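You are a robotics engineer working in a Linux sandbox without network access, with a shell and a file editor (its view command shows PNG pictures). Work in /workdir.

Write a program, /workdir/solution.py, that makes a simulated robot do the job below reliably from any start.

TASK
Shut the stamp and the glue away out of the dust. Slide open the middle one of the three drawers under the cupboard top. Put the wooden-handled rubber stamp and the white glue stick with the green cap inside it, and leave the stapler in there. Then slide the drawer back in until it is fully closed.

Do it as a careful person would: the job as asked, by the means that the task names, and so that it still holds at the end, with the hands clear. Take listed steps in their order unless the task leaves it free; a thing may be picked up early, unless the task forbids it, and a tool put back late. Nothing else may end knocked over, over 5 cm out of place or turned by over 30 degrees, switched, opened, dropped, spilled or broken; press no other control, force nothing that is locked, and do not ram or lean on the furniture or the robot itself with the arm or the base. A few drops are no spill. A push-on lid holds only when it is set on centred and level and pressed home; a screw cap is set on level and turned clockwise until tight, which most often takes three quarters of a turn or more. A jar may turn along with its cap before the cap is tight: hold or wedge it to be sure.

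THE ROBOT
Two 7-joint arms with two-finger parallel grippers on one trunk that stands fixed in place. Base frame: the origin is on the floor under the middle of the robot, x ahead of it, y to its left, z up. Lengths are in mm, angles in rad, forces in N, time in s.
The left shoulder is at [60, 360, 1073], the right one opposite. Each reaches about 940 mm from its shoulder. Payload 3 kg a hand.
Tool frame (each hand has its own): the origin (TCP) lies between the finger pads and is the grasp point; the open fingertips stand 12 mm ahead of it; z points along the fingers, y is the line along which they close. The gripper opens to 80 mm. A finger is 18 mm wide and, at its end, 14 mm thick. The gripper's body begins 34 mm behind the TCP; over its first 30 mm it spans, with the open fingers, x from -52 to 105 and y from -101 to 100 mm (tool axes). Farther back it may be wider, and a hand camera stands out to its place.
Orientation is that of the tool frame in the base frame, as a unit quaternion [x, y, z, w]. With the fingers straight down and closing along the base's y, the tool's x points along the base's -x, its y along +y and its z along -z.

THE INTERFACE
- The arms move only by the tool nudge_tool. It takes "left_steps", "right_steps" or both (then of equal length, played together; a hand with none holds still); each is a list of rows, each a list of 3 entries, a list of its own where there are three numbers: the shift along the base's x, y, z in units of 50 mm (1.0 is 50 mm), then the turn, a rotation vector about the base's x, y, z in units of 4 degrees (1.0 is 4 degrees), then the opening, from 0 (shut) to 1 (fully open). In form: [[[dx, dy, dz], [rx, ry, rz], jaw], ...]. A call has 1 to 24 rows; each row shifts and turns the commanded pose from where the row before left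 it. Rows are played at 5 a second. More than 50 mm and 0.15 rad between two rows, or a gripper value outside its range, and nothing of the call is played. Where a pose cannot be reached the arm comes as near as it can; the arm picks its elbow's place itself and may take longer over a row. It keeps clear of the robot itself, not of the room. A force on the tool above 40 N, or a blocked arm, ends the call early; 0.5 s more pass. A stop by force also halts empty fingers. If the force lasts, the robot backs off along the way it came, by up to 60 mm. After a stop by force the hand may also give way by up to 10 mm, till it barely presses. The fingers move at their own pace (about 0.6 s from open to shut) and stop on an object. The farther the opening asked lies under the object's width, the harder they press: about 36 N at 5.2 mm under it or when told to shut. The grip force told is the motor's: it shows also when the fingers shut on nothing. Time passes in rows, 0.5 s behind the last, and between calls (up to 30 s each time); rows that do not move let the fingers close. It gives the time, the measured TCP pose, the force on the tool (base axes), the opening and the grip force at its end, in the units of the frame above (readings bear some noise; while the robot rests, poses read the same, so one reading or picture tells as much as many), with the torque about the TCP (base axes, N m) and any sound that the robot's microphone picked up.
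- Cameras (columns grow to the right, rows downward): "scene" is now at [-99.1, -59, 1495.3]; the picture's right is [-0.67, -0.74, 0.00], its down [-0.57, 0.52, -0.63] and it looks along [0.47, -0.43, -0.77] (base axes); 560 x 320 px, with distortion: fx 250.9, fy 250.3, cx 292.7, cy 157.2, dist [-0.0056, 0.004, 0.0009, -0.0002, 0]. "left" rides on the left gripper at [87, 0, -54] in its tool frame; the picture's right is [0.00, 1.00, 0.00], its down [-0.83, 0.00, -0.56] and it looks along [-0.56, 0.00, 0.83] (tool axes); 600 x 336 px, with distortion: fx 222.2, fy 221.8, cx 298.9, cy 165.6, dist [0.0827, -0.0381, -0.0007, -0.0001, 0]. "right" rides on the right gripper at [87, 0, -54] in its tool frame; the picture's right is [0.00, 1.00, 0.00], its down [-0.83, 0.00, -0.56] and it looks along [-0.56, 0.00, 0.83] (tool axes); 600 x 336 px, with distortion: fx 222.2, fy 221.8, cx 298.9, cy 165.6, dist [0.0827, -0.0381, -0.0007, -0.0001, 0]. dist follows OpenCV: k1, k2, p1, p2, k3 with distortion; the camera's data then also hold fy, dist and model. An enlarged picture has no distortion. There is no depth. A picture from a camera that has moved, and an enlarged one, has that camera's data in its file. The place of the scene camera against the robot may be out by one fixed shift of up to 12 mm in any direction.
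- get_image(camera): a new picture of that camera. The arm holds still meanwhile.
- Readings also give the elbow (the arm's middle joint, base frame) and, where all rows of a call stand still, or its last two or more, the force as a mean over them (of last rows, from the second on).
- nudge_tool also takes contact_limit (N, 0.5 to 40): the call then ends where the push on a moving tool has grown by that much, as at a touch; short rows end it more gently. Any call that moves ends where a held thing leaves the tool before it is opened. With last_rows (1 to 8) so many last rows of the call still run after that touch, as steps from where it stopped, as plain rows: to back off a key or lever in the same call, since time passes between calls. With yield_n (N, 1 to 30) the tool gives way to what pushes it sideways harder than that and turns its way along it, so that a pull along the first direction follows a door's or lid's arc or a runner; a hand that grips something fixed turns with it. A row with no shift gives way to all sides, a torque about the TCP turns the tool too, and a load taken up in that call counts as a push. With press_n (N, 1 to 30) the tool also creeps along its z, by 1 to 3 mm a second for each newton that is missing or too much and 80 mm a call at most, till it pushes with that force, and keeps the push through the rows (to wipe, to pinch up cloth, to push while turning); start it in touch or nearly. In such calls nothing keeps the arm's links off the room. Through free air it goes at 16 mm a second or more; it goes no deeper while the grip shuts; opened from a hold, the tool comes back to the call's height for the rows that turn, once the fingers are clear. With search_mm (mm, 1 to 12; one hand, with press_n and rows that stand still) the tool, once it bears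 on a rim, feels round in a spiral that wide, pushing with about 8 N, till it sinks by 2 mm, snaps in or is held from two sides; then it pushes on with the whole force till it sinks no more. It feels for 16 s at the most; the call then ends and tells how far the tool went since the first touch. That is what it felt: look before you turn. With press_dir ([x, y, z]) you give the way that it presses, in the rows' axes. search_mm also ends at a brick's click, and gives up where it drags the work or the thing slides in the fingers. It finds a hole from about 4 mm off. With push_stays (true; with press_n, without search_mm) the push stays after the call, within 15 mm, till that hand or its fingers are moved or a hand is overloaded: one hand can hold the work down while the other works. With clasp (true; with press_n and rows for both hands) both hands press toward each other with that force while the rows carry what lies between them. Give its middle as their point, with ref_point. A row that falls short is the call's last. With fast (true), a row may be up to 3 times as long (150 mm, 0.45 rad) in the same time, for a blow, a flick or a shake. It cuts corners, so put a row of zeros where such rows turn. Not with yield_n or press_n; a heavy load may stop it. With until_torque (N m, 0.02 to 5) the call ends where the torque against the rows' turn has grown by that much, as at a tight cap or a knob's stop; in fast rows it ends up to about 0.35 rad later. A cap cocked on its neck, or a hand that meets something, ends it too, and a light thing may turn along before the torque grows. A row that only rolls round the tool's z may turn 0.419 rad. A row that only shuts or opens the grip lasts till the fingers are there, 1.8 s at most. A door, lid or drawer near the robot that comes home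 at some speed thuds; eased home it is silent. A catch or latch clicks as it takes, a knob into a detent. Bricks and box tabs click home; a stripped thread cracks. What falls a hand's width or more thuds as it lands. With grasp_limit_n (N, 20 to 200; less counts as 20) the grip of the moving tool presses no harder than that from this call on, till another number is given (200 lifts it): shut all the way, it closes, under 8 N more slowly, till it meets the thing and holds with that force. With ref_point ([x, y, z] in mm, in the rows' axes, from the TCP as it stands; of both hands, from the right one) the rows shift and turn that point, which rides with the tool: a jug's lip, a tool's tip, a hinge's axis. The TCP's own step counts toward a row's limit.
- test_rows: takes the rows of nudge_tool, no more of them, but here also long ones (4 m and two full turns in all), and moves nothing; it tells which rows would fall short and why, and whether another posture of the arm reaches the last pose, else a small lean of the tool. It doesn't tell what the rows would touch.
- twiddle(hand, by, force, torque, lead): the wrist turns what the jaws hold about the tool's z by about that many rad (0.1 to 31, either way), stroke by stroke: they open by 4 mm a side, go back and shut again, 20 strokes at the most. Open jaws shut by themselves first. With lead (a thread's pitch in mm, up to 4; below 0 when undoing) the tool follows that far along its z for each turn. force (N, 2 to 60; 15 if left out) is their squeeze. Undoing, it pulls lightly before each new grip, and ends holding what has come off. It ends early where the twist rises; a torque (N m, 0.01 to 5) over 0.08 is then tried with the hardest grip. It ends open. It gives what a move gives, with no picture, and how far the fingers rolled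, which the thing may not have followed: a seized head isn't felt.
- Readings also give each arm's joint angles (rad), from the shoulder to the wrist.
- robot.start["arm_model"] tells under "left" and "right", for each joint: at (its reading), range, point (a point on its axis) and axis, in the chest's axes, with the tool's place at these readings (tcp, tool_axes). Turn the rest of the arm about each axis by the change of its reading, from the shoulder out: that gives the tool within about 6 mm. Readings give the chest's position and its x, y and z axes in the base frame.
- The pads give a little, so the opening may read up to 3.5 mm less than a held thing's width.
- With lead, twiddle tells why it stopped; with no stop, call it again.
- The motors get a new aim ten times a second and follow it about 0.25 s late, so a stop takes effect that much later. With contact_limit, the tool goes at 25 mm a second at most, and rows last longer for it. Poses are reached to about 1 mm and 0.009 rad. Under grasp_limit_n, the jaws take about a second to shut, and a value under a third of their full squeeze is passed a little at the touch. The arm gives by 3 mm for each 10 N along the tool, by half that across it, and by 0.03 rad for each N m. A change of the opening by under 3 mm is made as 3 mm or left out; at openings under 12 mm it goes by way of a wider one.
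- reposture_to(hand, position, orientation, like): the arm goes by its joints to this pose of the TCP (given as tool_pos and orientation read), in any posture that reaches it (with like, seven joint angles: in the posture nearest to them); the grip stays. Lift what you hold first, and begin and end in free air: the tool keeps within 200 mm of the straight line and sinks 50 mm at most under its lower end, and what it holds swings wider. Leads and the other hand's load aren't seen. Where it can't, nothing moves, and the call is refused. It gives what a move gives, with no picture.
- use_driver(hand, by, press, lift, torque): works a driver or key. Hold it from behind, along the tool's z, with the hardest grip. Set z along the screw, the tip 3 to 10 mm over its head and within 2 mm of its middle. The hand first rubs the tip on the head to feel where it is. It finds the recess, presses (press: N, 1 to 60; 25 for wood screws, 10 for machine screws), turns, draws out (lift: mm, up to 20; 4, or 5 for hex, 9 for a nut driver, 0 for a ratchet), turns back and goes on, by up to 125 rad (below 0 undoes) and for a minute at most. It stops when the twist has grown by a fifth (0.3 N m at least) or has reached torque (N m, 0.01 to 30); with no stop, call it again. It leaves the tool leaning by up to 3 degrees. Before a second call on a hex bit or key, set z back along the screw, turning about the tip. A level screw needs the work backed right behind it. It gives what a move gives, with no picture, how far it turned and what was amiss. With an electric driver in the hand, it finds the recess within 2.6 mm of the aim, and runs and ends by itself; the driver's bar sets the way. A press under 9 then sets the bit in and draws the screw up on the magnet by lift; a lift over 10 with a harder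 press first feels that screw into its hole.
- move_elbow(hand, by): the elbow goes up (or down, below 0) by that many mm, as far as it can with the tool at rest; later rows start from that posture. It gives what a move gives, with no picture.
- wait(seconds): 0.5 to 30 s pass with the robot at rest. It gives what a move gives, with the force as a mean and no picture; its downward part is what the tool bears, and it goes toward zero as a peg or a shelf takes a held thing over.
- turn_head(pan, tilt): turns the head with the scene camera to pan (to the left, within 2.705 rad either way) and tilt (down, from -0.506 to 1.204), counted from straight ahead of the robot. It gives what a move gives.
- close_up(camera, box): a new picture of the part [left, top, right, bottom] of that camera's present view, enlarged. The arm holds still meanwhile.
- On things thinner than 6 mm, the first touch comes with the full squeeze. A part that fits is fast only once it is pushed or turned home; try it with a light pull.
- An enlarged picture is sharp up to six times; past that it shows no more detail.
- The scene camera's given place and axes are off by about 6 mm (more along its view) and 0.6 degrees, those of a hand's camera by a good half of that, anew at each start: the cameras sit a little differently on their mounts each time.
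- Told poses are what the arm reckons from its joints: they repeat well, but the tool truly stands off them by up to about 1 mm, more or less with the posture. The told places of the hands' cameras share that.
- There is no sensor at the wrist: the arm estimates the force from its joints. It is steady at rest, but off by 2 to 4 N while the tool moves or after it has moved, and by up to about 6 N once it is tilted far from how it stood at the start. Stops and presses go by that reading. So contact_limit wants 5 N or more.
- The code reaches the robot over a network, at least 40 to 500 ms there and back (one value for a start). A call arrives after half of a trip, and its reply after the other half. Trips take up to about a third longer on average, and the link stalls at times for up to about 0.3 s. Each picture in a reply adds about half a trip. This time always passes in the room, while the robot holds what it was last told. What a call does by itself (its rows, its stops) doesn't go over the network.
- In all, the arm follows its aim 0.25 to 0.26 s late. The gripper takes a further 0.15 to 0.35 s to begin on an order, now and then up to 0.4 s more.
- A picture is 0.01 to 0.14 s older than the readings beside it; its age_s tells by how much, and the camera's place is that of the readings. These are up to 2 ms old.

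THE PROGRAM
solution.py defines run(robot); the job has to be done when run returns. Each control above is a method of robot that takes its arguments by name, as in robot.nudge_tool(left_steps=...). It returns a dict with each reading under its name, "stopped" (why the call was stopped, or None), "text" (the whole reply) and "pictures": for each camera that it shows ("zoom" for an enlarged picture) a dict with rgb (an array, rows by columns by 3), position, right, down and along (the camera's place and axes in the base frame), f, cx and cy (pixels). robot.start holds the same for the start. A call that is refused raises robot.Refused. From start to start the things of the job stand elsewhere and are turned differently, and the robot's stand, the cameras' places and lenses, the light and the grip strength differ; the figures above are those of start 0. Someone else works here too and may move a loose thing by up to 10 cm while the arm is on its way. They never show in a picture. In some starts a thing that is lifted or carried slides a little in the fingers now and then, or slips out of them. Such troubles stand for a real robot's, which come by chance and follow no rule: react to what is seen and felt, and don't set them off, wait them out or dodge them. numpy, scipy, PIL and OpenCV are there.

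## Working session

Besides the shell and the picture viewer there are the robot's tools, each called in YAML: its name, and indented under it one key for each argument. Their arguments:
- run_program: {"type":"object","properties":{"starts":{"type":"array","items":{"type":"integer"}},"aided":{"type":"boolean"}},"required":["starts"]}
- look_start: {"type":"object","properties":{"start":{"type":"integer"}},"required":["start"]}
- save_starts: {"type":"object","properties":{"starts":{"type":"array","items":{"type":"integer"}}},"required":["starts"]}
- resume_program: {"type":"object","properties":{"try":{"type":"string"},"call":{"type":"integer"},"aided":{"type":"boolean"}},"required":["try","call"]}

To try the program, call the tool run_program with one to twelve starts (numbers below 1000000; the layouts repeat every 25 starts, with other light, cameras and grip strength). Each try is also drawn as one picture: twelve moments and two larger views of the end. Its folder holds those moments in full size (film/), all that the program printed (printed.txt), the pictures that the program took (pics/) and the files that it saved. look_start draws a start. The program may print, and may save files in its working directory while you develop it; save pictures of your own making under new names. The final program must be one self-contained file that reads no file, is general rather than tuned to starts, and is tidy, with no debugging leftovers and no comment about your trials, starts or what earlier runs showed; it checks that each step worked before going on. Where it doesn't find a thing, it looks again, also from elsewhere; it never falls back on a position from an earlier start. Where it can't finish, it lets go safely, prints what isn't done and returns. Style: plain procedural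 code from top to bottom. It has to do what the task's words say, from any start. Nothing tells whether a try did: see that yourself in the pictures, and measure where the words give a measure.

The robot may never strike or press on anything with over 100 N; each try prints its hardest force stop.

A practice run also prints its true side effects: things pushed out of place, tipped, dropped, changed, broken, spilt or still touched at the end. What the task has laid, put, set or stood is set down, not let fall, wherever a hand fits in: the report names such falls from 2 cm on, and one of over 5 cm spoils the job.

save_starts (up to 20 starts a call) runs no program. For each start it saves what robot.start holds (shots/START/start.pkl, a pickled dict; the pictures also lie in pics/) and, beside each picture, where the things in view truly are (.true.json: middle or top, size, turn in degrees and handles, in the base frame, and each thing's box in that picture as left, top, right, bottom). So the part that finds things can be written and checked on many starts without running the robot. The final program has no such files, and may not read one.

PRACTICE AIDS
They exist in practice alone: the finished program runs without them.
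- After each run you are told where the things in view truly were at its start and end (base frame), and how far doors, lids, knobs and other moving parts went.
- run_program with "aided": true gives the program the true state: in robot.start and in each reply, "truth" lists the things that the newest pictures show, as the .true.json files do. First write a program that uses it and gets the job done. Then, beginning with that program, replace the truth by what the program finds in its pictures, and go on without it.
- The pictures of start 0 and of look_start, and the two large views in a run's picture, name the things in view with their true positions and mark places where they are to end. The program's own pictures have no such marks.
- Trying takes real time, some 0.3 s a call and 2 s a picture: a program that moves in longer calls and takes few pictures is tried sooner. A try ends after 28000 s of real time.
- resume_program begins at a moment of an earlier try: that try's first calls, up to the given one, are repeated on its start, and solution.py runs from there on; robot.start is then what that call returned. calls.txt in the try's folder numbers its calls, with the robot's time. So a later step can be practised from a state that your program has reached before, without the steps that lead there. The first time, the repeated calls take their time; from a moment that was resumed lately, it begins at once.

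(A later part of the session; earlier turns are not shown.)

```bash
cd /workdir && cat src/40_plan.py
```

```text
# ---------------------------------------------------------------- sliding the drawer

def way_to_handle(job):
    """Waypoints from the right hand's home to the handle, which it takes from the front left and a little above."""
    grip = np.r_[job["handle"] - [job["pulled"], 0], HANDLE_Z, 90, -65, -30]
    before = shifted(grip, back=30)
    aside = shifted(before, x=-5, y=120, z=70)
    above = np.r_[max(grip[0] - 40, 520), grip[1] + 140, 1000, 90, 0, -30]
    return [above, aside, before, grip]


def handle_reach(job):
    """How far the right hand can draw the drawer out before its wrist comes near the robot's platform."""
    way = way_to_handle(job)
    _, joints = foresee(job, "right", from_here(job, "right", *way), furniture(job), 30)
    gap, _ = foresee(job, "right", [[way[-1], shifted(way[-1], x=-280)]], furniture(job), 30, joints)
    return min(job["pulled"] + 20 * (np.minimum.accumulate(gap[0]) > 8).sum(), OPEN_BY)


def slide(job, hand, pulled):
    """Slide the held drawer gently till it is out so far. True if nothing stopped it."""
    start = job["pose"][hand]
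    stroke = job["pulled"] - pulled
    count = int(abs(stroke) / 7) + 4
    eased = (1 - np.cos(np.linspace(0, np.pi, count + 1)[1:])) / 2
    done = drive(job, hand, [shifted(start, x=stroke * part) for part in eased], 0)
    job["pulled"] -= job["pose"][hand][0] - start[0]
    return done


def slide_by_handle(job, pulled):
    """Take the handle with the right hand, slide the drawer till it is out so far, and let go."""
    go_home(job)
    way = way_to_handle(job)
    gap, _ = foresee(job, "right", from_here(job, "right", *way), furniture(job), 30)
    if gap.min() < 0:
        raise GiveUp("the right hand cannot reach the handle")
    go(job, "right", way[:-1], 30)
    drive(job, "right", way[-1:], 30, mm=6, contact_limit=12)
    if 6 < set_fingers(job, "right", 0) < 14:
        if pulled > 0:
            slide(job, "right", pulled)
        elif slide(job, "right", min(job["pulled"], 8)):
            drive(job, "right", [shifted(job["pose"]["right"], x=20)], 0, mm=0.5, contact_limit=10)
            job["pulled"] = max(job["handle"][0] - job["state"]["right_tool_pos"][0], 0)
    set_fingers(job, "right", 30)
    above, aside, _, _ = way_to_handle(job)
    go(job, "right", [shifted(job["pose"]["right"], back=30)], 30, mm=12)
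    go(job, "right", [aside, above, HOME["right"]], 30)


def slide_by_front(job, pulled):
    """Pinch the drawer's front from above with the left hand, slide it so far out, and let go."""
    go_home(job)
    if not (travel(job, "right", PARK["right"]) and travel(job, "left", HOME["left"])):
        raise GiveUp("the hands cannot change places")
    settle_at_home(job, "left")
    x = job["handle"][0] - job["pulled"] + np.mean(PANEL_X)
    grips = np.array([(x, job["handle"][1] + y, PANEL_Z + z, yaw, 0, -tilt * np.sign(yaw))
                      for z in (-5, 0) for y in (0, 50) for tilt in (0, 12) for yaw in (-90, 90)])
    ends = shifted(grips, x=job["pulled"] - pulled)
    ways = from_here(job, "left", shifted(grips, z=170), grips, ends, shifted(ends, z=170), HOME["left"])
    gap, _ = foresee(job, "left", ways, furniture(job) + job["clutter"] + thing_solids(job), 50)
    best = (np.minimum(gap.min(1), 10) - 0.3 * np.arange(len(grips))).argmax()
    if gap[best].min() < 2:
        raise GiveUp("the left hand cannot reach the drawer's front")
    go(job, "left", [ways[best, 1], shifted(grips[best], z=35)], 50)
    drive(job, "left", [grips[best]], 50, mm=6, contact_limit=10)
    if 13 < set_fingers(job, "left", 0) < 23:
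        slide(job, "left", pulled)
    set_fingers(job, "left", 50)
    go(job, "left", [shifted(job["pose"]["left"], z=170), HOME["left"]], 50)
    go(job, "left", [PARK["left"]], 80)


def open_drawer(job):
    """Draw the drawer out by its handle, and where the right hand runs out of room go on with the left."""
    go_home(job)
    job["handover"] = handle_reach(job)
    for _ in range(4):
        if job["pulled"] < job["handover"] - 10:
            slide_by_handle(job, job["handover"])
        elif job["pulled"] < OPEN_BY - 20:
            slide_by_front(job, OPEN_BY)
    if job["pulled"] < OPEN_BY - 60:
        raise GiveUp("the drawer did not slide open")
    look_in_drawer(job, [])


def shut_drawer(job):
    """Slide the drawer home. True if its handle is then seen in line with the other two."""
    for _ in range(5):
        if job["pulled"] > job["handover"] + 10:
            slide_by_front(job, job["handover"])
        else:
            slide_by_handle(job, 0)
            if job["pulled"] < 30 and measure_drawer(job) and job["pulled"] < 1.8:
                return True
    return False


# ---------------------------------------------------------------- planning a pick and a place

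LOOK_BACK = 95   # the hand looks at a thing from so far before the grasp,
LAST_LOOK = 40   # and again from so far
WIDE = 76
LIFTS = np.array([25, 50, 74 + SLIDE])   # how high a thing is carried over the bare top, low clutter and tall clutter
LEAVE_Z = TOP_Z + 135
LYING_GRIP_Z = 18
WRIST_BALLS = [(0, 0, -137, 50), (0, 0, -207, 54)]
STANDING_TILTS = [0, 10, -10, 20, -20, 30, -30, 38, -38, 45, -45, -53, -60]

# Where a lying thing can be gripped, in its own frame: across, along, and the hand's yaw against it.
LYING_GRIPS = {"glue": [(0, along, 90) for along in (76, 54, 32, 10, 88)],
               "stamp": [(0, 58, 90), (-21, 9, 0), (21, 9, 0)]}


def grip_point(name, place):
    """The point of a thing that the fingers take as a rule."""
    return place[:3] + turned(np.array([[0, 0, GRIP_Z[name]]]), place[None])[0, 0]


def standing_grasps(name, place):
    """Grasps of a standing thing, as (pose, skew, cost).

    A leaning hand goes lower to get under the stamp's knob. The dearest grasps, with the ends of
    the fingers, are for a thing at the limit of the arm's reach.
    """
    grasps = grid(place[:1], place[1:2], GRIP_HEIGHTS[name], np.arange(-90, 241, 15), [0], STANDING_TILTS, [0], [0])
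    lower = np.minimum((grasps[:, 5] / 20) ** 2, 5) * (name == "stamp")
    grasps[:, 7] = 5 * (grasps[:, 2] - GRIP_HEIGHTS[name][0]) + 2 * lower
    grasps[:, 2] += place[2] - lower
    stretched = grasps[np.abs(grasps[:, 5]) >= 45]
    return np.vstack([grasps, np.c_[shifted(stretched[:, :6], back=6), stretched[:, 6:] + [0, 150]]])


def lying_grasps(name, place, square):
    """Grasps of a lying thing, as (pose, skew, cost). The shutting fingers turn the thing by the skew.

    Square grasps, from which it can be stood up, close straight across its grip point and lean to its top.
    """
    grips, skews, rolls = LYING_GRIPS[name], np.arange(-45, 46, 15), [0, -8, 8]
    if square:
        grips, skews, rolls = grips[:1], [0], [0]
    which, half, skew, roll, tilt = grid(range(len(grips)), range(-3, 3), skews, rolls, np.arange(-48, 41, 8)).T
    across, along, yaw = np.array(grips, float)[which.astype(int)].T
    points = place[:3] + turned(np.c_[across, 0 * along, along], place[None])[0]
    knob = (which == 0) & (name == "stamp")
    cost = np.abs(skew) * np.where(knob, 0.15, 0.5) + 3 * np.abs(roll) + 2 * np.minimum(which, 1) + 0.1 * np.abs(tilt)
    height = place[2] - WIDTH[name] / 2 + LYING_GRIP_Z + 0.5 * np.abs(roll)
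    grasps = np.c_[points[:, :2], height, place[3] % 180 + yaw + 180 * half + skew, roll, tilt, skew * ~knob, cost]
    toward_top = tilt * np.sin(np.radians(place[3] - grasps[:, 3])) <= 0
    return grasps[(np.abs(grasps[:, 3] - 70) < 190) & (toward_top | (not square))]


def hand_gaps(poses, opening, solids):
    """The least gap between the right hand alone and the solids; below zero at a pose too far off for the arm."""
    balls, axes = np.vstack([BALLS[BALL_LINK == 7, 1:], WRIST_BALLS, finger_balls(opening)]), tool_axes(poses)
    gap = gaps(poses[:, None, :3] + balls[:, :3] @ axes.swapaxes(1, 2), balls[:, 3], solids)
    x, y, z = np.einsum("nij,ni->jn", axes, poses[:, :3] - SHOULDER)
    return np.where(np.hypot(np.hypot(x, y) - 88, z - 207) < 718, gap, -NEAR)


def approach(job, poses, opening, solids):
    """Foresee the right hand closing in on each of the poses: the least gaps, and the postures at the end."""
    near = shifted(poses, back=LAST_LOOK)
    ways = from_here(job, "right", shifted(poses, back=LOOK_BACK, z=40), shifted(poses, back=LOOK_BACK), near)
    outer, joints = foresee(job, "right", ways, solids, WIDE)
    inner, joints = foresee(job, "right", np.stack([near, poses], 1), solids, opening, joints)
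    return np.minimum(outer.min(1), inner.min(1)), joints


def reachable(job, name, grasps, opening):
    """The best of the grasps that the right hand can get to, as (pose, skew, cost, posture)."""
    solids, good, least = all_solids(job, name), np.zeros((0, 15)), MIN_GAP
    if job["place"][name][4]:
        own = [post(x, y, (z - r, z + r), r) for x, y, z, r in thing_balls(name, job["place"][name])]
        grasps, least = grasps[hand_gaps(grasps[:, :6], opening, own) > 3.5], 0.5
    if len(grasps):
        grasps = grasps[hand_gaps(grasps[:, :6], opening, solids) > least]
    for failed in job["failed"]:
        grasps[:, 7] += 150 * (np.linalg.norm(grasps[:, :6] - failed, axis=1) < 20)
    grasps = grasps[np.argsort(grasps[:, 7])]
    for first in range(0, len(grasps), 900):
        part = grasps[first:first + 900]
        gap, joints = approach(job, part[:, :6], opening, solids)
        good = np.vstack([good, np.c_[part[:, :7], part[:, 7] - 0.5 * np.minimum(gap, 25), joints][gap > least]])
        if len(good) > 30:
            break
    return good


def drawer_spots(job):
    """Where in the open drawer a thing might be stood, as (x, y, z, the hand's yaw, cost)."""
    return grid(job["handle"][0] - job["pulled"] + np.array([110, 145, 165, 177, 190, 210, 245]),
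                job["handle"][1] + np.array([-58, 58]), [FLOOR_Z], [-105, -90, -75, 0, 75, 90, 105, 180, 255], [0])


def top_solids(job, name):
    """What stands on and round the cupboard, apart from the named thing."""
    return surroundings(job) + job["clutter"] + thing_solids(job, name)


def free_points(job, name):
    """Points on the cupboard, and a cost for each: low where there is room and the right arm reaches with ease."""
    points = grid(job["handle"][0] + np.arange(58, 310, 20), job["handle"][1] + np.arange(-180, 220, 20), [TOP_Z])
    room = gaps(points[:, None] + [0, 0, 12], 0, top_solids(job, name))
    cost = (0.5 * np.maximum(np.linalg.norm(points[:, :2] - SHOULDER[:2], axis=1), 770)
            + 0.1 * np.linalg.norm(points[:, :2] - job["place"][name][:2], axis=1) - room)
    cost += np.maximum(job["handle"][0] + 105 - points[:, 0], 0) + 3 * np.maximum(45 - room, 0)
    cost -= gaps(points[:, None] + [0, 0, 350], 0, surroundings(job))
    return points[room > 28], cost[room > 28]


def within_easy_reach(job, name, poses):
    """For each of the poses over the cupboard, whether the right hand gets there with room to spare."""
    solids = top_solids(job, name)
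    good = hand_gaps(poses, WIDE, solids) > 15
    if good.any():
        good[good] = approach(job, poses[good], WIDE, solids)[0] > 12
    return good


def resting_spots(job, name):
    """Where on the cupboard a thing can be stood to be gripped anew, as (x, y, z, the hand's yaw, cost).

    The cheap spots are those at which the hand can then grip it with little lean, and where it has not stood yet.
    """
    points, cost = free_points(job, name)
    for yaw, tilt in ((0, 20), (0, 0), (90, 0)):
        poses = np.c_[points + [0, 0, GRIP_Z[name]], np.tile([yaw, 0, tilt], (len(points), 1))]
        cost -= 40 * within_easy_reach(job, name, poses)
    for place in job["been"][name]:
        cost += 250 * (np.linalg.norm(points - place[:3], axis=1) < 30) * (place[4] == 0)
    return np.vstack([np.c_[points, np.full(len(points), yaw), cost] for yaw in range(-90, 241, 30)])


def laying_spots(job, name):
    """Where a lying thing's grip point can be put, as (x, y, z, the thing's yaw, cost).

    The cheap spots are those at which the hand can then grip it square, and where it has not lain yet.
    """
    points, cost = free_points(job, name)
    which, yaw = grid(range(len(points)), range(0, 360, 20)).T
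    spots = np.c_[points[which.astype(int)], yaw, cost[which.astype(int)]]
    places = np.c_[spots[:, :2], spots[:, 2] + WIDTH[name] / 2, yaw, np.full(len(spots), 90)]
    balls = places[:, None, :3] + turned(SHAPE[name][:, :3] - [0, 0, GRIP_Z[name]], places)
    roomy = gaps(balls, SHAPE[name][:, 3], top_solids(job, name)) > 18
    spots = spots[roomy & (balls[..., 0].min(1) > job["handle"][0] + TOP_X[0] + 15)]
    poses = np.insert(spots[:, :4], [4, 4], [0, 12], axis=1) + [0, 0, LYING_GRIP_Z, 0, 0, 0]
    poses[:, 3] = (spots[:, 3] + 200) % 360 - 110
    handy = np.abs(poses[:, 3] - 25) < 100
    spots[handy, 4] -= 200 * within_easy_reach(job, name, poses[handy])
    for place in job["been"][name]:
        spots[:, 4] += 250 * ((np.linalg.norm(spots[:, :2] - grip_point(name, place)[:2], axis=1) < 45)
                              & (np.cos(np.radians(spots[:, 3] - place[3])) > 0.85) & (place[4] > 0))
    ranked = spots[np.argsort(spots[:, 4])]
    return np.vstack([ranked[ranked[:, 3] == yaw][:30:2] for yaw in range(0, 360, 20)])


def goal_poses(name, place, grasps, spots, upright):
    """For pairs of a grasp and a spot, the hand's pose that stands the thing there, or lays it there."""
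    if upright:
        along = (grasps[:, :3] - place[:3]) @ turned(np.array([[0, 0, 1]]), place[None])[0, 0]
        goals = np.c_[spots[:, :2], spots[:, 2] + along, spots[:, 3], grasps[:, 4:6]]
        goals[:, 5] += place[4] * np.sin(np.radians(place[3] - grasps[:, 3]))
        return goals
    turn = spots[:, 3] - place[3]
    offsets = np.c_[grasps[:, :2] - grip_point(name, place)[:2], grasps[:, 2] - place[2] + WIDTH[name] / 2]
    points = spots[:, :3] + Rotation.from_euler("Z", turn[:, None], degrees=True).apply(offsets)
    return np.c_[points, (grasps[:, 3] - grasps[:, 6] + turn + 110) % 360 - 110, grasps[:, 4:6]]


def thinned(order, count):
    """At most so many of a ranked list: all of the first ones, and ever fewer of the later ones."""
    if len(order) <= count:
        return order
    steps = np.arange(count)
    return order[steps + ((len(order) - count) * (steps / count) ** 3).astype(int)]


def lifts_to(start, spots, solids):
    """How high a thing is lifted on its way to each of the spots: no higher than what stands between calls for."""
    line = np.linspace(start, spots[:, :3], 30, axis=1) * [1, 1, 0]
    gap = np.array([gaps(line + [0, 0, TOP_Z + height + 16], 40, solids) for height in LIFTS])
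    return LIFTS[(gap >= np.minimum(gap[-1], 0)).argmax(0)]


def plan_carry(job, name, grasps, spots, least, upright=True):
    """The best way from one of the grasps to one of the spots that keeps the least gap all along, or None.

    It goes up, across and down; if need be high up, and by way of a point in the open where the hand turns.
    """
    if not len(grasps) or not len(spots):
        return None
    place, solids, opening = job["place"][name], all_solids(job, name), WIDTH[name] + 18
    lifts = lifts_to(grip_point(name, place), spots, solids)
    costs = grasps[:, 7, None] + spots[:, 4] + 0.3 * lifts * (spots[:, 2] == TOP_Z)
    which, where = np.divmod(thinned(np.argsort(costs, axis=None), 20000), len(spots))
    grasps, spots, lifts = grasps[which], spots[where], lifts[where]
    goals = goal_poses(name, place, grasps, spots, upright)
    cost = costs[which, where] + 0.35 * np.abs(goals[:, 5]) + 0.02 * np.abs(goals[:, 3] - grasps[:, 3])
    balls = thing_balls(name, place)
    aligned = grasps[:, :6] - np.outer(grasps[:, 6], np.eye(6)[3])
    load = np.concatenate([(balls[:, :3] - aligned[:, None, :3]) @ tool_axes(aligned),
                           np.broadcast_to(balls[:, 3:], (len(grasps), len(balls), 1))], 2)
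    landed = goals[:, None, :3] + load[..., :3] @ tool_axes(goals).swapaxes(1, 2)
    fit = np.minimum(hand_gaps(goals, opening, solids), gaps(landed + [0, 0, 18], balls[:, 3], solids))
    order = np.argsort(cost - 1.5 * np.minimum(fit, 16))
    order = thinned(order[fit[order] > least], 1200)
    for first in range(0, len(order), 150):
        pick = order[first:first + 150]
        start, goal = grasps[pick, :6], goals[pick]
        for height, detour in ((lifts[pick], False), (LIFTS[-1], False), (LIFTS[-1], True)):
            up, before, after, over, away = np.array([start, start, goal, goal, goal])
            up[:, 2] = before[:, 2] = after[:, 2] = over[:, 2] = TOP_Z + height + goal[:, 2] - spots[pick, 2]
            before[:, :2] = after[:, :2] = job["handle"] + TURNING_POINT
            away[:, 2] = LEAVE_Z
            rising, joints = foresee(job, "right", np.stack([start, up], 1), solids, opening, grasps[pick, 8:])
            ways = np.stack([up] + [before, after] * detour + [over, shifted(goal, z=18), away], 1)
            gap, _ = foresee(job, "right", ways, solids, opening, joints, load[pick])
            gap = np.where(rising.min(1) > 0.5, np.minimum(gap.min(1), fit[pick]), -NEAR)
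            if gap.max() > least:
                best = np.where(gap > least, cost[pick] - 1.5 * np.minimum(gap, 16), np.inf).argmin()
                return np.vstack([start[best], ways[best, :-2], goal[best]])
    return None


def plan_move(job, name):
    """A way, with the fingers' opening for it, that takes a thing into the drawer or else a step toward that.

    A thing that stands too far off is first stood nearer. One that lies is first stood up, and
    where the hand has no room for that, first laid down where it has.
    """
    place, narrow = job["place"][name], WIDTH[name] + 22
    job["been"][name].append(place)
    if place[4]:
        stand_up, lay_down = (resting_spots(job, name), 2), (laying_spots(job, name), 0.5, False)
        stages = [(lying_grasps(name, place, True), (WIDE, narrow), [stand_up]),
                  (lying_grasps(name, place, False), (narrow + 14, WIDE, narrow), [lay_down])]
    else:
        goals = [(drawer_spots(job), 7), (resting_spots(job, name), MIN_GAP), (drawer_spots(job), 3)]
        if job["rests"][name] > 1:
            goals.insert(1, goals.pop())
        stages = [(standing_grasps(name, place), (WIDE, narrow), goals)]
    for grasps, openings, goals in stages:
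        for opening in openings:
            good = reachable(job, name, grasps, opening)
            for goal in goals:
                way = plan_carry(job, name, good, *goal)
                if way is not None:
                    return way, opening
    return None


# ---------------------------------------------------------------- picking and placing

def holds(job):
    """Whether the right hand's shut fingers have something between them."""
    return 8 < job["state"]["right_opening"] < 40


def pick_up(job, name, grasp, opening):
    """Close in on a thing, looking twice on the way, and grip it. If that fails, withdraw and return False."""
    planned = job["place"][name]
    trusted = np.linalg.norm(planned[:3] - job["doubted"]) < 4
    outside = [shifted(grasp, back=LOOK_BACK, z=40), shifted(grasp, back=LOOK_BACK)]
    go(job, "right", outside, WIDE)
    for back, width in ((LAST_LOOK, WIDE), (0, opening)):
        if not (still_there(job, name) or trusted):
            break
        if width < WIDE:
            set_fingers(job, "right", width)
        aim = shifted(grasp, *(grip_point(name, job["place"][name]) - grip_point(name, planned)), back=back)
        if not drive(job, "right", [aim], width, mm=10, contact_limit=12):
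            job["failed"].append(grasp)
            break
    else:
        if -7 < set_fingers(job, "right", 0) - WIDTH[name] < 4 or planned[4] and holds(job):
            return True
        job["failed"].append(grasp)
        set_fingers(job, "right", width)
    job["doubted"] = planned[:3]
    go(job, "right", outside[::-1], width, mm=20)
    return False


def set_down(job, goal):
    """Lower the held thing till it bears on something. True if that is at the goal, allowing for a slide."""
    if not drive(job, "right", [shifted(goal, z=min(SLIDE + 12, job["pose"]["right"][2] - goal[2]))], 0, mm=16):
        return False
    for _ in range(4):
        height = job["pose"]["right"][2]
        drive(job, "right", [shifted(goal, z=-19)], 0, mm=3, contact_limit=6)
        now = job["state"]["right_tool_pos"][2]
        if not holds(job) or now < goal[2] + 4 or now > height - 3:
            break
    return holds(job) and -16 < now - goal[2] < SLIDE + 4


def rise(job, height, opening):
    """Go straight up to a height. True if nothing stopped the hand."""
    here = job["pose"]["right"]
    return drive(job, "right", [np.r_[here[:2], max(here[2], height), here[3:]]], opening, mm=16)


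def lift(job, name, height):
    """Lift the gripped thing. False if it is lost, or if the fingers narrow as its end slides to their tips."""
    gripped = job["state"]["right_opening"]
    if not (rise(job, height, 0) and holds(job)):
        return False
    return job["state"]["right_opening"] > gripped - 0.6 or job["place"][name][4] > 0 or len(job["failed"]) > 2


def move_thing(job, name, way, opening):
    """Take a thing along a planned way. If it cannot be brought to the end, it goes back where it was."""
    grasp, up, *across, goal = way
    if not pick_up(job, name, grasp, opening):
        return
    start, job["carrying"] = job["pose"]["right"], True
    lifted = lift(job, name, up[2])
    placed = lifted and drive(job, "right", across, 0, mm=24) and holds(job) and set_down(job, goal)
    if not placed and holds(job):
        back = across[-2::-1] + [np.r_[start[:2], up[2], start[3:]]]
        returned = not lifted or rise(job, up[2], 0) and drive(job, "right", back, 0, mm=24)
        if not (returned and set_down(job, start)) and holds(job):
            raise GiveUp(f"the {name} could not be set down")
        job["failed"].append(grasp)
    opening = job["state"]["right_opening"] + 18 if holds(job) else 0
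    set_fingers(job, "right", opening)
    job["carrying"] = False
    if not rise(job, LEAVE_Z, opening):
        raise GiveUp("the right hand could not withdraw")
    job["rests"][name] += goal[2] > TOP_Z and not job["place"][name][4]
    del job["place"][name]
    if job["pose"]["right"][0] < job["handle"][0] + TOP_X[0]:
        look_in_drawer(job, [name])


def in_drawer(job, name):
    """Whether a thing was last seen in the drawer."""
    return name in job["place"] and job["place"][name][2] < WALL_Z


def fill_drawer(job):
    """Look, plan and move, over and over, till both things are in the drawer or nothing more can be done."""
    for _ in range(14):
        waiting = [name for name in THINGS if not in_drawer(job, name)]
        if not waiting:
            return
        survey(job, waiting)
        missing = [name for name in waiting if name not in job["place"]]
        if missing:
            look_in_drawer(job, missing)
        go_home(job)
        for name in sorted(set(waiting) - set(missing), key=lambda name: tuple(job["place"][name][[4, 0]])):
            plan = plan_move(job, name)
            if plan is not None:
                move_thing(job, name, *plan)
                break
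        else:
            return


def let_go(job):
    """After a failure: set down what is carried, open the fingers that hold something, and draw them back."""
    if job["carrying"] and holds(job):
        here = job["pose"]["right"]
        drive(job, "right", [np.r_[here[:2], FLOOR_Z + 40, here[3:]]], 0, mm=4, contact_limit=7)
    for hand in ("right", "left"):
        opening = job["state"][hand + "_opening"]
        if opening < 60:
            set_fingers(job, hand, opening + 18)
            drive(job, hand, [shifted(job["pose"][hand], back=35)], opening + 18, mm=8, contact_limit=12)


def run(robot):
    """Do the job, and print what of it is not done."""
    job = {
        "robot": robot,
        "state": robot.start,                # the newest readings
        "pose": {},                          # each hand's commanded pose
        "handle": None,                      # x and y of the middle handle with the drawer shut
        "pulled": 0,                         # how far the drawer is out
        "handover": OPEN_BY,                 # how far out the right hand can slide it
        "camera_error": np.zeros(3),         # the right hand's camera against its told place
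        "views": [],                         # the newest views of the cupboard's top
        "place": {},                         # where the stamp and the glue were last seen
        "stapler": None,                     # as a solid, with the drawer shut
        "clutter": [],                       # what else stands on the cupboard, as solids
        "carrying": False,
        "doubted": np.zeros(3),              # the place at which the last pick was broken off
        "failed": [],                        # grasps that did not hold
        "been": {"stamp": [], "glue": []},   # the places from which each thing's moves were planned
        "rests": dict.fromkeys(THINGS, 0)}   # how often each thing was stood down on its way
    for hand in ("left", "right"):
        job["pose"][hand] = measured_pose(job, hand, np.zeros(6))
    shut = False
    try:
        go(job, "left", [PARK["left"]], 80)
        go(job, "right", [HOME["right"]], 80)
        settle_at_home(job, "right")
        find_drawers(job)
        job["clutter"] = [box(*top_spans(job), (TOP_Z, TOP_Z + 100))]
        open_drawer(job)
        fill_drawer(job)
        shut = shut_drawer(job)
        go_home(job)
    except (GiveUp, robot.Refused) as trouble:
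        print("Stopped:", trouble)
        try:
            let_go(job)
        except robot.Refused as refusal:
            print("The hands could not be freed:", refusal)
    for name in THINGS:
        if not in_drawer(job, name):
            print(f"Not done: the {name} was not seen in the drawer.")
    if not shut:
        print("Not done: the drawer was not seen fully closed.")
```

```bash
cd /workdir && cat src/30_see.py src/35_look.py
```

```text
# ---------------------------------------------------------------- pictures

# A finger in the picture (pixels), its pad in the tool frame, and the oak's red, green and blue in white light.
FINGER_OUTLINE = np.array([(160, 220), (228, 220), (228, 285), (165, 336), (0, 336), (0, 315), (70, 295)])
PAD_OUTLINE = np.array([(9, 48, -5), (9, 47.3, 8.6), (9, 38, 8.8), (3, 36, 6.7), (-3, 36.7, 3), (-9, 40, 5),
                        (-9, 39.4, -5), (-9, 47.2, -5)])
OAK = np.array([1.33, 1, 0.61])


def ramp(values, low, high):
    """-1 at low and beyond, +1 at high and beyond."""
    return np.clip((2 * values - low - high) / (high - low), -1, 1).astype(np.float32)


def without_cast(rgb, free):
    """The picture with its colour cast taken out, going by the cupboard's oak."""
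    soft = cv2.GaussianBlur(rgb, (0, 0), 2) + 1
    ratios = soft / soft[..., 1:2]
    oak = free & (np.abs(ratios - OAK) < [0.24, 1, 0.17]).all(2)
    return np.float32(rgb * OAK / np.median(ratios[oak], 0)) if oak.any() else rgb


def material_layers(rgb, free):
    """For each material, from -1 to 1, how well each pixel suits it.

    The stamp's beech differs from the cupboard's oak only by a few degrees of hue.
    """
    red, green, blue = cv2.split(cv2.GaussianBlur(rgb, (0, 0), 0.8) + 1)
    warmth = (red - blue) / red
    wood = np.minimum(ramp(warmth, 0.22, 0.38), ramp(red / green, 1.1, 1.2))
    soft = cv2.split((cv2.GaussianBlur(rgb, (0, 0), 1.2) / 255) ** 1.5)
    hue = np.degrees(np.arctan2(soft[0] - soft[1], soft[1] - soft[2]))
    oak = free & (wood > 0) & (hue > 36) & (hue < 56)
    oak_hue, oak_red = (np.median(hue[oak]), np.median(red[oak])) if oak.any() else (45, 128)
    redder = hue - cv2.medianBlur(np.uint8(np.where(oak, hue, oak_hue) * 4 + 0.5), 121) / 4
    return {"beech": np.min([wood, ramp(redder, 0.8, 3.6), ramp(redder, 14, 10)], 0),
            "green": ramp((green - np.maximum(red, blue)) / green, 0.05, 0.3),
            "metal": ramp(warmth, 0.55, 0.1),
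            "plain": -wood,
            "dull": np.min([-wood, ramp(blue / oak_red, 0.95, 0.75), ramp(blue / green, 1.5, 1.25)], 0)}


def edge_layers(rgb):
    """The cosine and sine of twice the edges' direction, weighted by how clear the edges are."""
    down, across = np.gradient(np.log(cv2.GaussianBlur(rgb, (0, 0), 0.7) + 12), axis=(0, 1))
    products = (across ** 2 + down ** 2, across ** 2 - down ** 2, 2 * across * down)
    strength, upright, slant = (cv2.GaussianBlur(product.mean(2), (0, 0), 0.8) for product in products)
    strength += 0.5 * cv2.GaussianBlur(strength, (0, 0), 4) + 1e-4
    return {"upright": upright / strength, "slant": slant / strength}


def make_view(picture):
    """A hand camera's picture as undistorted layers, which are zero where the fingers hide the room."""
    lens = np.array([[picture["f"], 0, picture["cx"]], [0, picture["fy"], picture["cy"]], [0, 0, 1]])
    rgb = np.asarray(picture["rgb"], np.float32)
    free = np.ones(rgb.shape[:2], np.float32)
    cv2.fillPoly(free, [FINGER_OUTLINE, FINGER_OUTLINE * [-1, 1] + [rgb.shape[1], 0]], 0)
    rgb, free = (cv2.undistort(image, lens, np.array(picture["dist"], float)) for image in (rgb, free))
    free = cv2.erode(free, np.ones((3, 3)), borderValue=0) > 0.99
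    rgb = without_cast(rgb, free)
    view = {name: layer * free for name, layer in {**material_layers(rgb, free), **edge_layers(rgb)}.items()}
    axes = np.float32([picture["right"], picture["down"], picture["along"]])
    view.update(free=np.float32(free), light=cv2.GaussianBlur(rgb[..., 1], (0, 0), 0.8),
                eye=np.float32(picture["position"]), axes=axes, matrix=np.float32(lens @ axes))
    return view


def sample(view, layer, points):
    """The values of one of the view's layers where the points show in it; zero outside the picture."""
    u, v, depth = np.moveaxis((np.float32(points) - view["eye"]) @ view["matrix"].T, -1, 0)
    u, v = (np.where(depth > 10, np.clip(w / np.maximum(depth, 10), -9, 9999), np.float32(-9)) for w in (u, v))
    return cv2.remap(view[layer], u, v, cv2.INTER_LINEAR)


def grid(*spans):
    """All combinations of the values, one a row."""
    return np.stack(np.meshgrid(*spans, indexing="ij"), -1).reshape(-1, len(spans)).astype(float)


def rate_all(rate, tries):
    """The ratings of many tries, worked out part by part."""
    return np.concatenate([rate(part) for part in np.array_split(tries, len(tries) // 8000 + 1)])


def best_of(rate, tries, steps):
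    """The best of the tries, refined on two finer grids round it."""
    best = tries[rate_all(rate, tries).argmax()]
    for scale in (1, 0.5):
        tries = best + scale * grid(*[step * np.arange(-2, 3) if step else [0] for step in steps])
        best = tries[rate(tries).argmax()]
    return best


def unit(vectors):
    """The vectors scaled to a length of one."""
    return vectors / (np.linalg.norm(vectors, axis=-1, keepdims=True) + 1e-9)


def camera_error(views):
    """How far the camera sits from its told place, in the tool frame, going by the black finger pads."""
    def rate(errors):
        total = 0
        for view in views:
            axes = tool_axes(view["pose"])
            for side in (-1, 1):
                corners = view["pose"][:3] + PAD_OUTLINE * [1, side, 1] @ axes.T
                edges = np.roll(corners, -1, 0) - corners
                outward = np.tile(0.6 * side * unit(np.cross(corners - view["eye"], edges)), (4, 1))
                points = np.concatenate([corners + edges * part for part in (0.2, 0.4, 0.6, 0.8)])
                points = points - (errors @ axes.T)[:, None]
                outside, inside = (sample(view, "light", points + step) + 2 for step in (outward, -outward))
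                total = total + np.tanh(2 * np.log(outside / inside)).mean(1)
        return total
    return best_of(rate, grid(*[np.arange(-10.5, 10.6, 0.75)] * 3), [0.4] * 3)


# ---------------------------------------------------------------- finding the handles

def handle_match(view, spots):
    """For each spot (x, y), how much more a handle there looks like metal than what lies beside it."""
    bar = grid([0], np.linspace(-38, 38, 9), [0])
    posts = grid([10, 16, 22], [-HANDLE_HALF, HANDLE_HALF], [0])
    middles = np.c_[spots, np.full(len(spots), HANDLE_Z)][:, None]
    match = 0
    for line, aside in ((bar, [11, 0, 0]), (posts, [0, 13, 0])):
        sides = (middles + line - aside, middles + line + aside)
        beside = np.max([sample(view, "metal", points) for points in sides], 0)
        seen = np.min([sample(view, "free", points) for points in sides], 0)
        match = match + ((sample(view, "metal", middles + line) - beside) * seen).mean(1) / 2
    return match


def fit_handle(view, guess):
    """The place of the handle near a guess, or None if there is none."""
    spots = guess + grid(*[np.arange(-16, 16.1, 0.5)] * 2)
    match = handle_match(view, spots)
    return spots[match > 0.85 * match.max()].mean(0) if match.max() > 0.55 else None


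def spot_drawers(view):
    """Roughly where the middle one of three handles in a row is, or None."""
    spots = grid(np.arange(400, 850, 3), np.arange(-560, 120, 4))
    matches = np.array([rate_all(lambda part: handle_match(view, part), spots + [0, side * DRAWER_PITCH])
                        for side in (-1, 0, 1)])
    best = (matches.sum(0) + matches.min(0)).argmax()
    return spots[best] if matches[:, best].min() > 0.3 else None


# ---------------------------------------------------------------- finding the stamp and the glue

def circle(count):
    """The cosines and sines of so many evenly spaced angles."""
    turns = np.arange(count) * 2 * np.pi / count
    return np.c_[np.cos(turns), np.sin(turns)]


# What a thing looks like, in its own frame. BODY: points within it, by the layer that they show in.
# RIM: points on its sharp edges, with the edge's direction. LIMB: points on the outline of its round
# parts, as (height, radius, share sideways, share lengthways).
BODY = {"glue": [("green", grid([-6, 6], [-6, 6], [66, 78, 90])), ("plain", grid([-6, 6], [-6, 6], [8, 24, 40]))],
        "stamp": [("beech", np.r_[grid([-24, -8, 8, 24], [-9, 9], [12]), grid([0], [0], [30, 42]),
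                                  grid([-7, 7], [-7, 7], [55, 68])])]}
RIM = {"glue": np.c_[circle(16) * 11.8, np.full(16, 95), circle(16)[:, ::-1] * [-1, 1], np.zeros(16)],
       "stamp": np.r_[grid(np.linspace(-27, 27, 10), [-14.7, 14.7], [16], [1], [0], [0]),
                      grid([-30.5, 30.5], np.linspace(-12, 12, 6), [16], [0], [1], [0])]}
LIMB = {"glue": grid(np.linspace(5, 92, 12), [12.3], [-1, 1], [0]),
        "stamp": np.r_[np.c_[np.full(32, 62), np.full(32, 15.4), circle(32)], grid([24, 31], [7.2], [-1, 1], [0])]}
GOOD_MATCH = {"glue": 0.55, "stamp": 0.42}


def turned(vectors, places):
    """Vectors of a thing's own frame along the base's axes, for each of the places."""
    axes = Rotation.from_euler("ZX", places[:, 3:], degrees=True).as_matrix()
    return np.float32(vectors @ axes.swapaxes(1, 2))


def colour_match(views, name, places):
    """For each place and view, how well the thing's colours show there. A view that hides it counts little."""
    parts = [(layer, places[:, None, :3] + turned(points, places)) for layer, points in BODY[name]]
    matches = [np.min([sample(view, layer, points).mean(1) for layer, points in parts], 0) for view in views]
    return np.maximum(np.array(matches).T, -0.3)


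def outline_match(views, name, places):
    """For each place and view, how well the picture's edges run along the thing's outline."""
    feet, limb = np.float32(places[:, None, :3]), np.float32(LIMB[name])
    rim, along = feet + turned(RIM[name][:, :3], places), turned(RIM[name][:, 3:], places)
    axis = turned(np.array([[0, 0, 1]]), places)
    centres = feet + axis * limb[:, :1]
    matches = []
    for view in views:
        sight = unit(centres - view["eye"])
        sideways = unit(np.cross(sight, axis))
        outward = sideways * limb[:, 2:3] + np.cross(sight, sideways) * limb[:, 3:]
        points = np.concatenate([rim, centres + outward * limb[:, 1:2]], 1)
        normals = np.concatenate([np.cross(rim - view["eye"], along), outward], 1)
        u, v = np.moveaxis(unit(normals @ view["axes"][:2].T), -1, 0)
        agreement = sample(view, "upright", points) * (u * u - v * v) + sample(view, "slant", points) * 2 * u * v
        matches.append(agreement.mean(1))
    return np.array(matches).T


def thing_match(views, name, places):
    """For each place and view, how well the thing shows there: about 0 for nothing, 1 at best."""
    return 0.4 * colour_match(views, name, places) + outline_match(views, name, places)


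def fit_thing(views, name, guess, reach):
    """The place within reach of a guess at which the views show the thing best, and its match in each view."""
    turns = np.arange(-16, 17, 4) if guess[4] else np.arange(0, 180, 12) if name == "stamp" else [0]
    tries = guess + grid(*[np.arange(-reach, reach + 0.1, 2)] * 2, [0], turns, [0])
    place = best_of(lambda places: thing_match(views, name, places).sum(1), tries,
                    [0.8, 0.8, 0, 2 * (len(turns) > 1), 0])
    return place, thing_match(views, name, place[None])[0]


def rough_places(name, x, y, z, lean):
    """Grids of places on a level surface: one for a standing thing, one for each way that a lying thing may point."""
    if not lean:
        return [grid(np.arange(*x, 6), np.arange(*y, 6), [z], [0, 45, 90, 135] if name == "stamp" else [0], [0])]
    return [grid(np.arange(*x, 9), np.arange(*y, 9), [z + WIDTH[name] / 2], [yaw, yaw + 20], [lean])
            for yaw in range(0, 360, 40)]


def search(views, name, x, y, heights, leans=(0, 90)):
    """Fit the thing where its colours show best on level surfaces at the heights, and return the best fit."""
    fits = []
    for z, lean in grid(heights, leans):
        for places in rough_places(name, x, y, z, lean):
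            rates = rate_all(lambda part: colour_match(views, name, part).sum(1), places)
            for _ in range(1 if lean else 4):
                guess = places[rates.argmax()]
                fits.append(fit_thing(views, name, guess, 12))
                rates[np.linalg.norm(places[:, :2] - guess[:2], axis=1) < 18] = -np.inf
    return max(fits, key=lambda fit: fit[1].sum())


# ---------------------------------------------------------------- finding what else stands about

CELL = 5


def cells_over(x, y):
    """The middles of the cells that tile a rectangle, in rows and columns."""
    return np.stack(np.meshgrid(np.arange(*x, CELL), np.arange(*y, CELL), indexing="ij"), -1) + CELL / 2


def unexplained(views, layer, cells, z, solids):
    """The cells away from the known solids that show in a layer at height z in every view that sees them."""
    points = np.concatenate([cells, np.full(cells.shape[:2] + (1,), z)], 2)
    rates = np.array([sample(view, layer, points) for view in views])
    return (rates.min(0) > -0.2) & (rates.max(0) > 0.2) & (gaps(points[:, :, None], 0, solids) > 7)


def boxes_round(cells, filled, z, least_area):
    """A solid over the heights z round each patch of filled cells, the largest first."""
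    patches, count = ndimage.label(ndimage.binary_opening(filled, np.ones((4, 4))))
    solids = []
    for patch in sorted((cells[patches == i + 1] for i in range(count)), key=len, reverse=True):
        if len(patch) * CELL ** 2 > least_area:
            middle, size, yaw = cv2.minAreaRect(np.float32(patch))
            if size[0] < size[1]:
                size, yaw = size[::-1], yaw - 90
            solids.append(np.r_[middle, np.mean(z), np.array(size) / 2 + CELL, (z[1] - z[0]) / 2, yaw, 0])
    return solids


# ---------------------------------------------------------------- looking about

# Poses of the right hand for its camera; x and y count from the middle drawer's handle.
HANDLE_POSES = [(-40, 0, 900, 0, 0, -15), (-30, 25, 930, 0, 0, -18)]
DRAWER_POSES = [(190, 0, 920, 0, 0, -20), (150, 35, 950, -15, 0, -10)]
SURVEY_POSES = [(20, -60, 1040, 0, 0, 22), (170, 40, 1010, 0, 0, 20), (120, 150, 1040, -70, 0, -2),
                (50, 190, 1010, -25, 0, 24)]
FURTHER_POSES = [(-20, 40, 1100, 0, 0, 20), (40, -40, 990, 0, 0, 8), (120, -30, 1000, 25, 0, 20),
                 (120, 220, 1000, 0, 0, 15)]


def take_view(job):
    """A view from the right hand, as it stands now with open fingers."""
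    view = make_view(job["robot"].get_image(camera="right")["pictures"]["right"])
    view["pose"] = measured_pose(job, "right", job["pose"]["right"])
    view["eye"] += tool_axes(view["pose"]) @ job["camera_error"]
    return view


def look_from(job, poses, x=0.0):
    """Views from those of the poses that the right hand can get to."""
    poses = shifted(poses, job["handle"][0] + x, job["handle"][1])
    views = [take_view(job) for pose in poses if travel(job, "right", pose)]
    if not views:
        raise GiveUp("the right hand cannot get to a place to look from")
    return views


def measure_drawer(job):
    """Find the cupboard by its outer handles, and measure how far the middle one stands out. True if seen."""
    for pose in HANDLE_POSES:
        view = look_from(job, [pose])[0]
        right, middle, left = (fit_handle(view, job["handle"] + offset)
                               for offset in ([0, -DRAWER_PITCH], [-job["pulled"], 0], [0, DRAWER_PITCH]))
        if right is not None and middle is not None and left is not None:
            job["handle"] = np.array([(right[0] + left[0]) / 2, middle[1]])
            job["pulled"] = max(job["handle"][0] - middle[0], 0)
            return True
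    return False


def find_drawers(job):
    """Find the row of three drawers, and on the way the place of the hand's camera."""
    for x, y in ((0, 0), (0, 130), (-60, -90), (70, 60)):
        go(job, "right", [shifted(HOME["right"], x, y)], 80)
        job["camera_error"] = np.zeros(3)
        far = take_view(job)
        job["handle"] = spot_drawers(far)
        if job["handle"] is not None:
            job["camera_error"] = camera_error([far] + look_from(job, HANDLE_POSES[:1]))
            if measure_drawer(job):
                return
    raise GiveUp("the three drawers were not found")


def top_spans(job):
    """The ranges of x and y over which things can stand on the cupboard."""
    return job["handle"][0] + np.add(TOP_X, [8, -14]), job["handle"][1] + np.array([-1, 1]) * (TOP_HALF - 10)


def survey(job, names):
    """Find the named things on the cupboard, looking from further places if need be, and the clutter there."""
    job["views"] = []
    for name in names:
        job["place"].pop(name, None)
    for poses, heights in ((SURVEY_POSES, [TOP_Z]), (FURTHER_POSES, [TOP_Z, SCALE_Z])):
        go_home(job)
        job["views"] += look_from(job, poses)
        for name in names:
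            place, matches = search(job["views"], name, *top_spans(job), heights)
            if (matches > GOOD_MATCH[name]).sum() >= 2 or (matches > 0.7 * GOOD_MATCH[name]).sum() >= 3:
                job["place"][name] = place
        if all(name in job["place"] for name in names):
            break
    cells, known = cells_over(*top_spans(job)), surroundings(job) + thing_solids(job)
    low = unexplained(job["views"], "plain", cells, TOP_Z + 8, known)
    tall = ndimage.binary_closing(low & unexplained(job["views"], "dull", cells, TOP_Z + 35, known), iterations=2)
    job["clutter"] = (boxes_round(cells, low, (TOP_Z, TOP_Z + 22), 1500)
                      + boxes_round(cells, ndimage.binary_dilation(tall) & low, (TOP_Z, TOP_Z + 74), 5000))


def look_in_drawer(job, names):
    """Find the named things in the open drawer, if they are there, and the stapler."""
    go_home(job)
    views = look_from(job, DRAWER_POSES, -job["pulled"])
    x = job["handle"][0] + np.array([INSIDE_X + 5 - job["pulled"], TOP_X[0] + 10])
    y = job["handle"][1] + np.array([-1, 1]) * (INSIDE_HALF - 5)
    for name in names:
        job["place"].pop(name, None)
        place, matches = search(views, name, x, y, [FLOOR_Z])
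        if matches.mean() > GOOD_MATCH[name]:
            job["place"][name] = place
    cells = cells_over(x, y)
    dark = boxes_round(cells, unexplained(views, "plain", cells, FLOOR_Z + 46, thing_solids(job)), (FLOOR_Z, 708), 2500)
    if dark and dark[0][4] < 32:
        job["stapler"] = np.r_[dark[0][:3] + [job["pulled"], 0, 0], 75, 19, dark[0][5:]]
    elif job["stapler"] is None:
        raise GiveUp("the open drawer with the stapler in it cannot be seen")


def still_there(job, name):
    """Look again on the way to a thing. True if it, and the other thing on top, are where they were."""
    view = take_view(job)
    for other, place in job["place"].items():
        if place[2] >= TOP_Z:
            _, match = fit_thing([view], other, place, 4)
            spans = [np.clip(middle + np.array([-120, 120]), *span) for middle, span in zip(place, top_spans(job))]
            found, best = search([view], other, *spans, [TOP_Z], place[4:])
            faint = match[0] < GOOD_MATCH[other] / 2
            elsewhere = best[0] > max(match[0] + 0.1, GOOD_MATCH[other]) and np.linalg.norm(found[:2] - place[:2]) > 7
            if faint and elsewhere or other == name and (faint or elsewhere):
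                return False
    job["views"].append(view)
    job["place"][name], _ = fit_thing(job["views"], name, job["place"][name], 2)
    return True
```

```bash
cd /workdir && cat dev/smoke.py; cat dev/reg.sh; cat dev/edit.py; ls; ls dev; ls tries 2>/dev/null | tail
```

```text
"""Kinematic smoke test with stubbed perception. usage: smoke.py [lie=glue] [move=1] starts..."""
import sys,os
exec(open('/workdir/dev/fake.py').read())
for f in ('10_model','20_motion','30_see','35_look','40_plan'): exec(open(f'/workdir/src/{f}.py').read())
opt=dict(a.split('=') for a in sys.argv[1:] if '=' in a);rng=np.random.default_rng(int(opt.get('seed',0)))
W={}
class F2(Fake):
    Refused=ZeroDivisionError
    def __init__(s,n):
        d=pickle.load(open(f'/workdir/shots/{n}/start.pkl','rb'));Fake.__init__(s,d);T=truth_of(n);s.start=s.read();s.held=None;s.log=[]
        h=W['h']=np.array(T['middle cupboard drawer']['handles'][0][:2]);c=T.get('parcel scale',{'centre':np.r_[h+[170,230]]})['centre']
        W['clutter']=[box((h[0]+79,h[0]+150),(h[1]-103,h[1]+53),(800,874)),box((c[0]-114,c[0]+114),(c[1]-89,c[1]+89),(800,822)),box((h[0]+330,h[0]+412),(h[1]+215,h[1]+332),(800,822))]
        W['place']={k:np.r_[T[m]['centre'][:2],800,T[m]['yaw'],0] for k,m in (('stamp','rubber stamp'),('glue','glue stick'))}
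        if 'random' in opt:
            h[:]=rng.choice([529,579,629,679],p=[.45,.3,.15,.1]),rng.choice([-295,-245,-195,-145]);c=np.r_[h+[rng.uniform(105,205),rng.uniform(175,305)]];W['place']={}
            W['clutter']=[box((h[0]+79,h[0]+150),(h[1]-103,h[1]+53),(800,874)),box((c[0]-114,c[0]+114),(c[1]-89,c[1]+89),(800,822)),box((h[0]+330,h[0]+412),(h[1]+215,h[1]+332),(800,822))]
            for k in THINGS:
                while True:
                    p=np.r_[h+[rng.uniform(52,415),rng.uniform(-135,190)],800,rng.uniform(0,360),0];b=thing_balls(k,p);job={'handle':h,'place':W['place']}
                    if gaps(b[None,:,:3],b[:,3],W['clutter']+surroundings(job))[0]>14 and gaps(b[None,:,:3],b[:,3],thing_solids(job))[0]>28 and np.linalg.norm(p[:2]-SHOULDER[:2])<910: W['place'][k]=p;break
            s.log.append(f"{h} "+' '.join(f"{(W['place'][k]-np.r_[h,0,0,0]).round()[[0,1,3]]}" for k in THINGS))
        if 'at' in opt:
            v=np.array(opt['at'].split(','),float);h[:]=v[:2];c=h+[170,240]
            W['clutter']=[box((h[0]+79,h[0]+150),(h[1]-103,h[1]+53),(800,874)),box((c[0]-114,c[0]+114),(c[1]-89,c[1]+89),(800,822)),box((h[0]+330,h[0]+412),(h[1]+215,h[1]+332),(800,822))]
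            W['place']={k:np.r_[h+w[:2],800,w[2],0] for k,w in zip(THINGS,(v[2:5],v[5:8]))}
        for k in THINGS:
            if opt.get('lie')==k or opt.get('move')==k:
                for _ in range(200):
                    p=W['place'][k].copy();p[3]=rng.uniform(0,360);a=rng.uniform(0,6.3)
                    if 'lie' in opt: p[2]+=WIDTH[k]/2;p[4]=90
                    else: p[:2]+=rng.uniform(40,100)*np.array([np.cos(a),np.sin(a)])
                    b=thing_balls(k,p);job={'handle':h,'place':W['place']}
                    if gaps(b[None,:,:3],b[:,3],W['clutter']+surroundings(job)+thing_solids(job,k))[0]>8 and 50<b[:,0].min()-h[0] and b[:,0].max()-h[0]<430: W['place'][k]=p;break
                s.log.append(f"{(W['place'][k]-np.r_[h,0,0,0]).round()[[0,1,3]]}")
    def nudge_tool(s,**k):
        r=Fake.nudge_tool(s,**k);R=Rotation.from_quat(r['right_orientation']);p=np.array(r['right_tool_pos'])
        if 'right_steps' in k:
            shut=k['right_steps'][-1][2]==0
            if shut and s.held is None:
                for n,pl in W['place'].items():
                    Q=Rotation.from_euler('ZX',pl[3:],degrees=True)
                    if np.linalg.norm(thing_balls(n,pl)[:,:3]-p,axis=1).min()<16:
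                        foot=pl[:3]
                        if pl[4] and (n=='glue' or np.linalg.norm(grip_point(n,pl)-p)>12):
                            y=R.apply([0,1,0]);sk=(np.degrees(np.arctan2(-y[0],y[1]))-pl[3]-90*(n=='glue')+90)%180-90;Z=Rotation.from_euler('Z',sk,degrees=True);foot=p+Z.apply(foot-p);Q=Z*Q
                        s.held=(n,R.inv().apply(foot-p),R.inv()*Q)
            if s.held:
                n,d,Q=s.held
                if shut: s.open['right']=WIDTH[n]
                else:
                    M=(R*Q).as_matrix();lean=np.degrees(np.arccos(np.clip(M[2,2],-1,1)));foot=p+R.apply(d);z=800 if foot[2]>780 else 649
                    W['place'][n]=np.r_[foot[:2],z+(lean>45)*WIDTH[n]/2,np.degrees(np.arctan2(M[1,0],M[0,0])),90*(lean>45)];s.held=None
                    s.log.append(f"{n[0]}>{'in' if z<700 else 'top'}/{lean:.0f}")
        return s.read()
def take_view(job): return {}
def spot_drawers(v): return W['h'].copy()
def camera_error(v): return np.zeros(3)
def fit_handle(v,g): return np.array(g)
def still_there(job,n): return True
def set_down(job,g): return drive(job,"right",[g],0)
def search(views,n,x,y,z,*more): return W['place'][n].copy(),np.ones(len(views))*(abs(W['place'][n][2]-z[0])<30)
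def unexplained(v,l,cells,z,s): return np.zeros(cells.shape[:2],bool)
def boxes_round(c,f,z,a): return W['clutter'][:] if a==1500 else [] if a==5000 else [np.r_[c[0,0,0]+120,W['h'][1],679,70,19,30,0,0]]
_travel=travel
def travel(job,h,g):
    r=_travel(job,h,g)
    if not r: job['robot'].log.append(f"NOWAY{(job['pose'][h]-np.r_[job['handle'],0,0,0,0]).round()}" if g[2]==1060 else "x")
    return r
if 'say' in opt:
    _plan_move=plan_move;_reachable=reachable
    def plan_move(job,n):
        r=_plan_move(job,n);o=np.r_[job['handle'],0,0,0,0];print('plan',n,job['pulled'],None if r is None else ((r[0][0]-o).round(),(r[0][-1]-o).round(),len(r[0])));pickle.dump({k:v for k,v in job.items() if k!='robot'},open(f'/workdir/dev/job_{n}.pkl','wb'));return r
    def reachable(job,n,g,o):
        r=_reachable(job,n,g,o);print('  reachable',len(g),len(r));return r
for n in [int(a) for a in sys.argv[1:] if '=' not in a]:
    t=time.time();rb=F2(n);run(rb);print(n,*rb.log,f'sim {rb.t:.0f} cpu {time.time()-t:.0f}')
cd /workdir; export OMP_NUM_THREADS=1
(python3 dev/smoke.py random=1 seed=21 $(seq 100 119) $(seq 125 144) $(seq 0 9)  > dev/s1.txt 2>&1; python3 dev/smoke.py lie=glue seed=11 $(seq 0 19) > dev/s3.txt 2>&1;  python3 dev/smoke.py $(seq 0 9) > dev/s5.txt 2>&1) &
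(python3 dev/smoke.py random=1 seed=22 $(seq 100 119) $(seq 125 144) $(seq 10 19) > dev/s2.txt 2>&1; python3 dev/smoke.py lie=stamp seed=12 $(seq 0 19) > dev/s4.txt 2>&1; python3 dev/smoke.py $(seq 10 19) > dev/s6.txt 2>&1); wait
def sub(f,a,b,n=1):
    s=open(f).read(); assert s.count(a)>=1,(f,a)
    if n: assert s.count(a)==n,(f,a,s.count(a))
    open(f,'w').write(s.replace(a,b))
__pycache__
build.sh
dev
pics
runs
shots
solution.py
src
start0
a.png
aid_run.py
aid_see.py
b.png
c1.py
c2.py
cam.py
cs.py
e1.py
e2.py
e3.py
e4.py
e5.py
edit.py
ev.py
ev2.py
ev3.py
ev4.py
ev4_0.txt
ev4_1.txt
ev5.py
exp_grip.py
exp_move.py
exp_tips.py
fake.py
fp.py
hooks.py
job_glue.pkl
job_stamp.pkl
kin.py
lay.py
lib0.py
m0.png
m1.png
mont.py
moved.py
mp.py
od.py
ov.py
p1.py
p10.py
p11.py
p12.py
p13.py
p14.py
p15.py
p2.py
p3.py
p4.py
p5.py
p6.py
p7.py
p8.py
p9.py
pl.py
pull.py
q0.py
q1.py
reg.sh
s1.txt
s2.txt
s3.txt
s4.txt
s5.txt
s6.txt
slips.py
smoke.py
src_016
src_019
src_021
src_023
src_028
src_031
src_aided
t1.py
t2.py
t3.py
unused.py
v0.py
v1.py
v10.py
v11.py
v12.py
v2.py
v3.py
v4.py
v5.py
v6.py
v7.py
v8.py
v9.py
```

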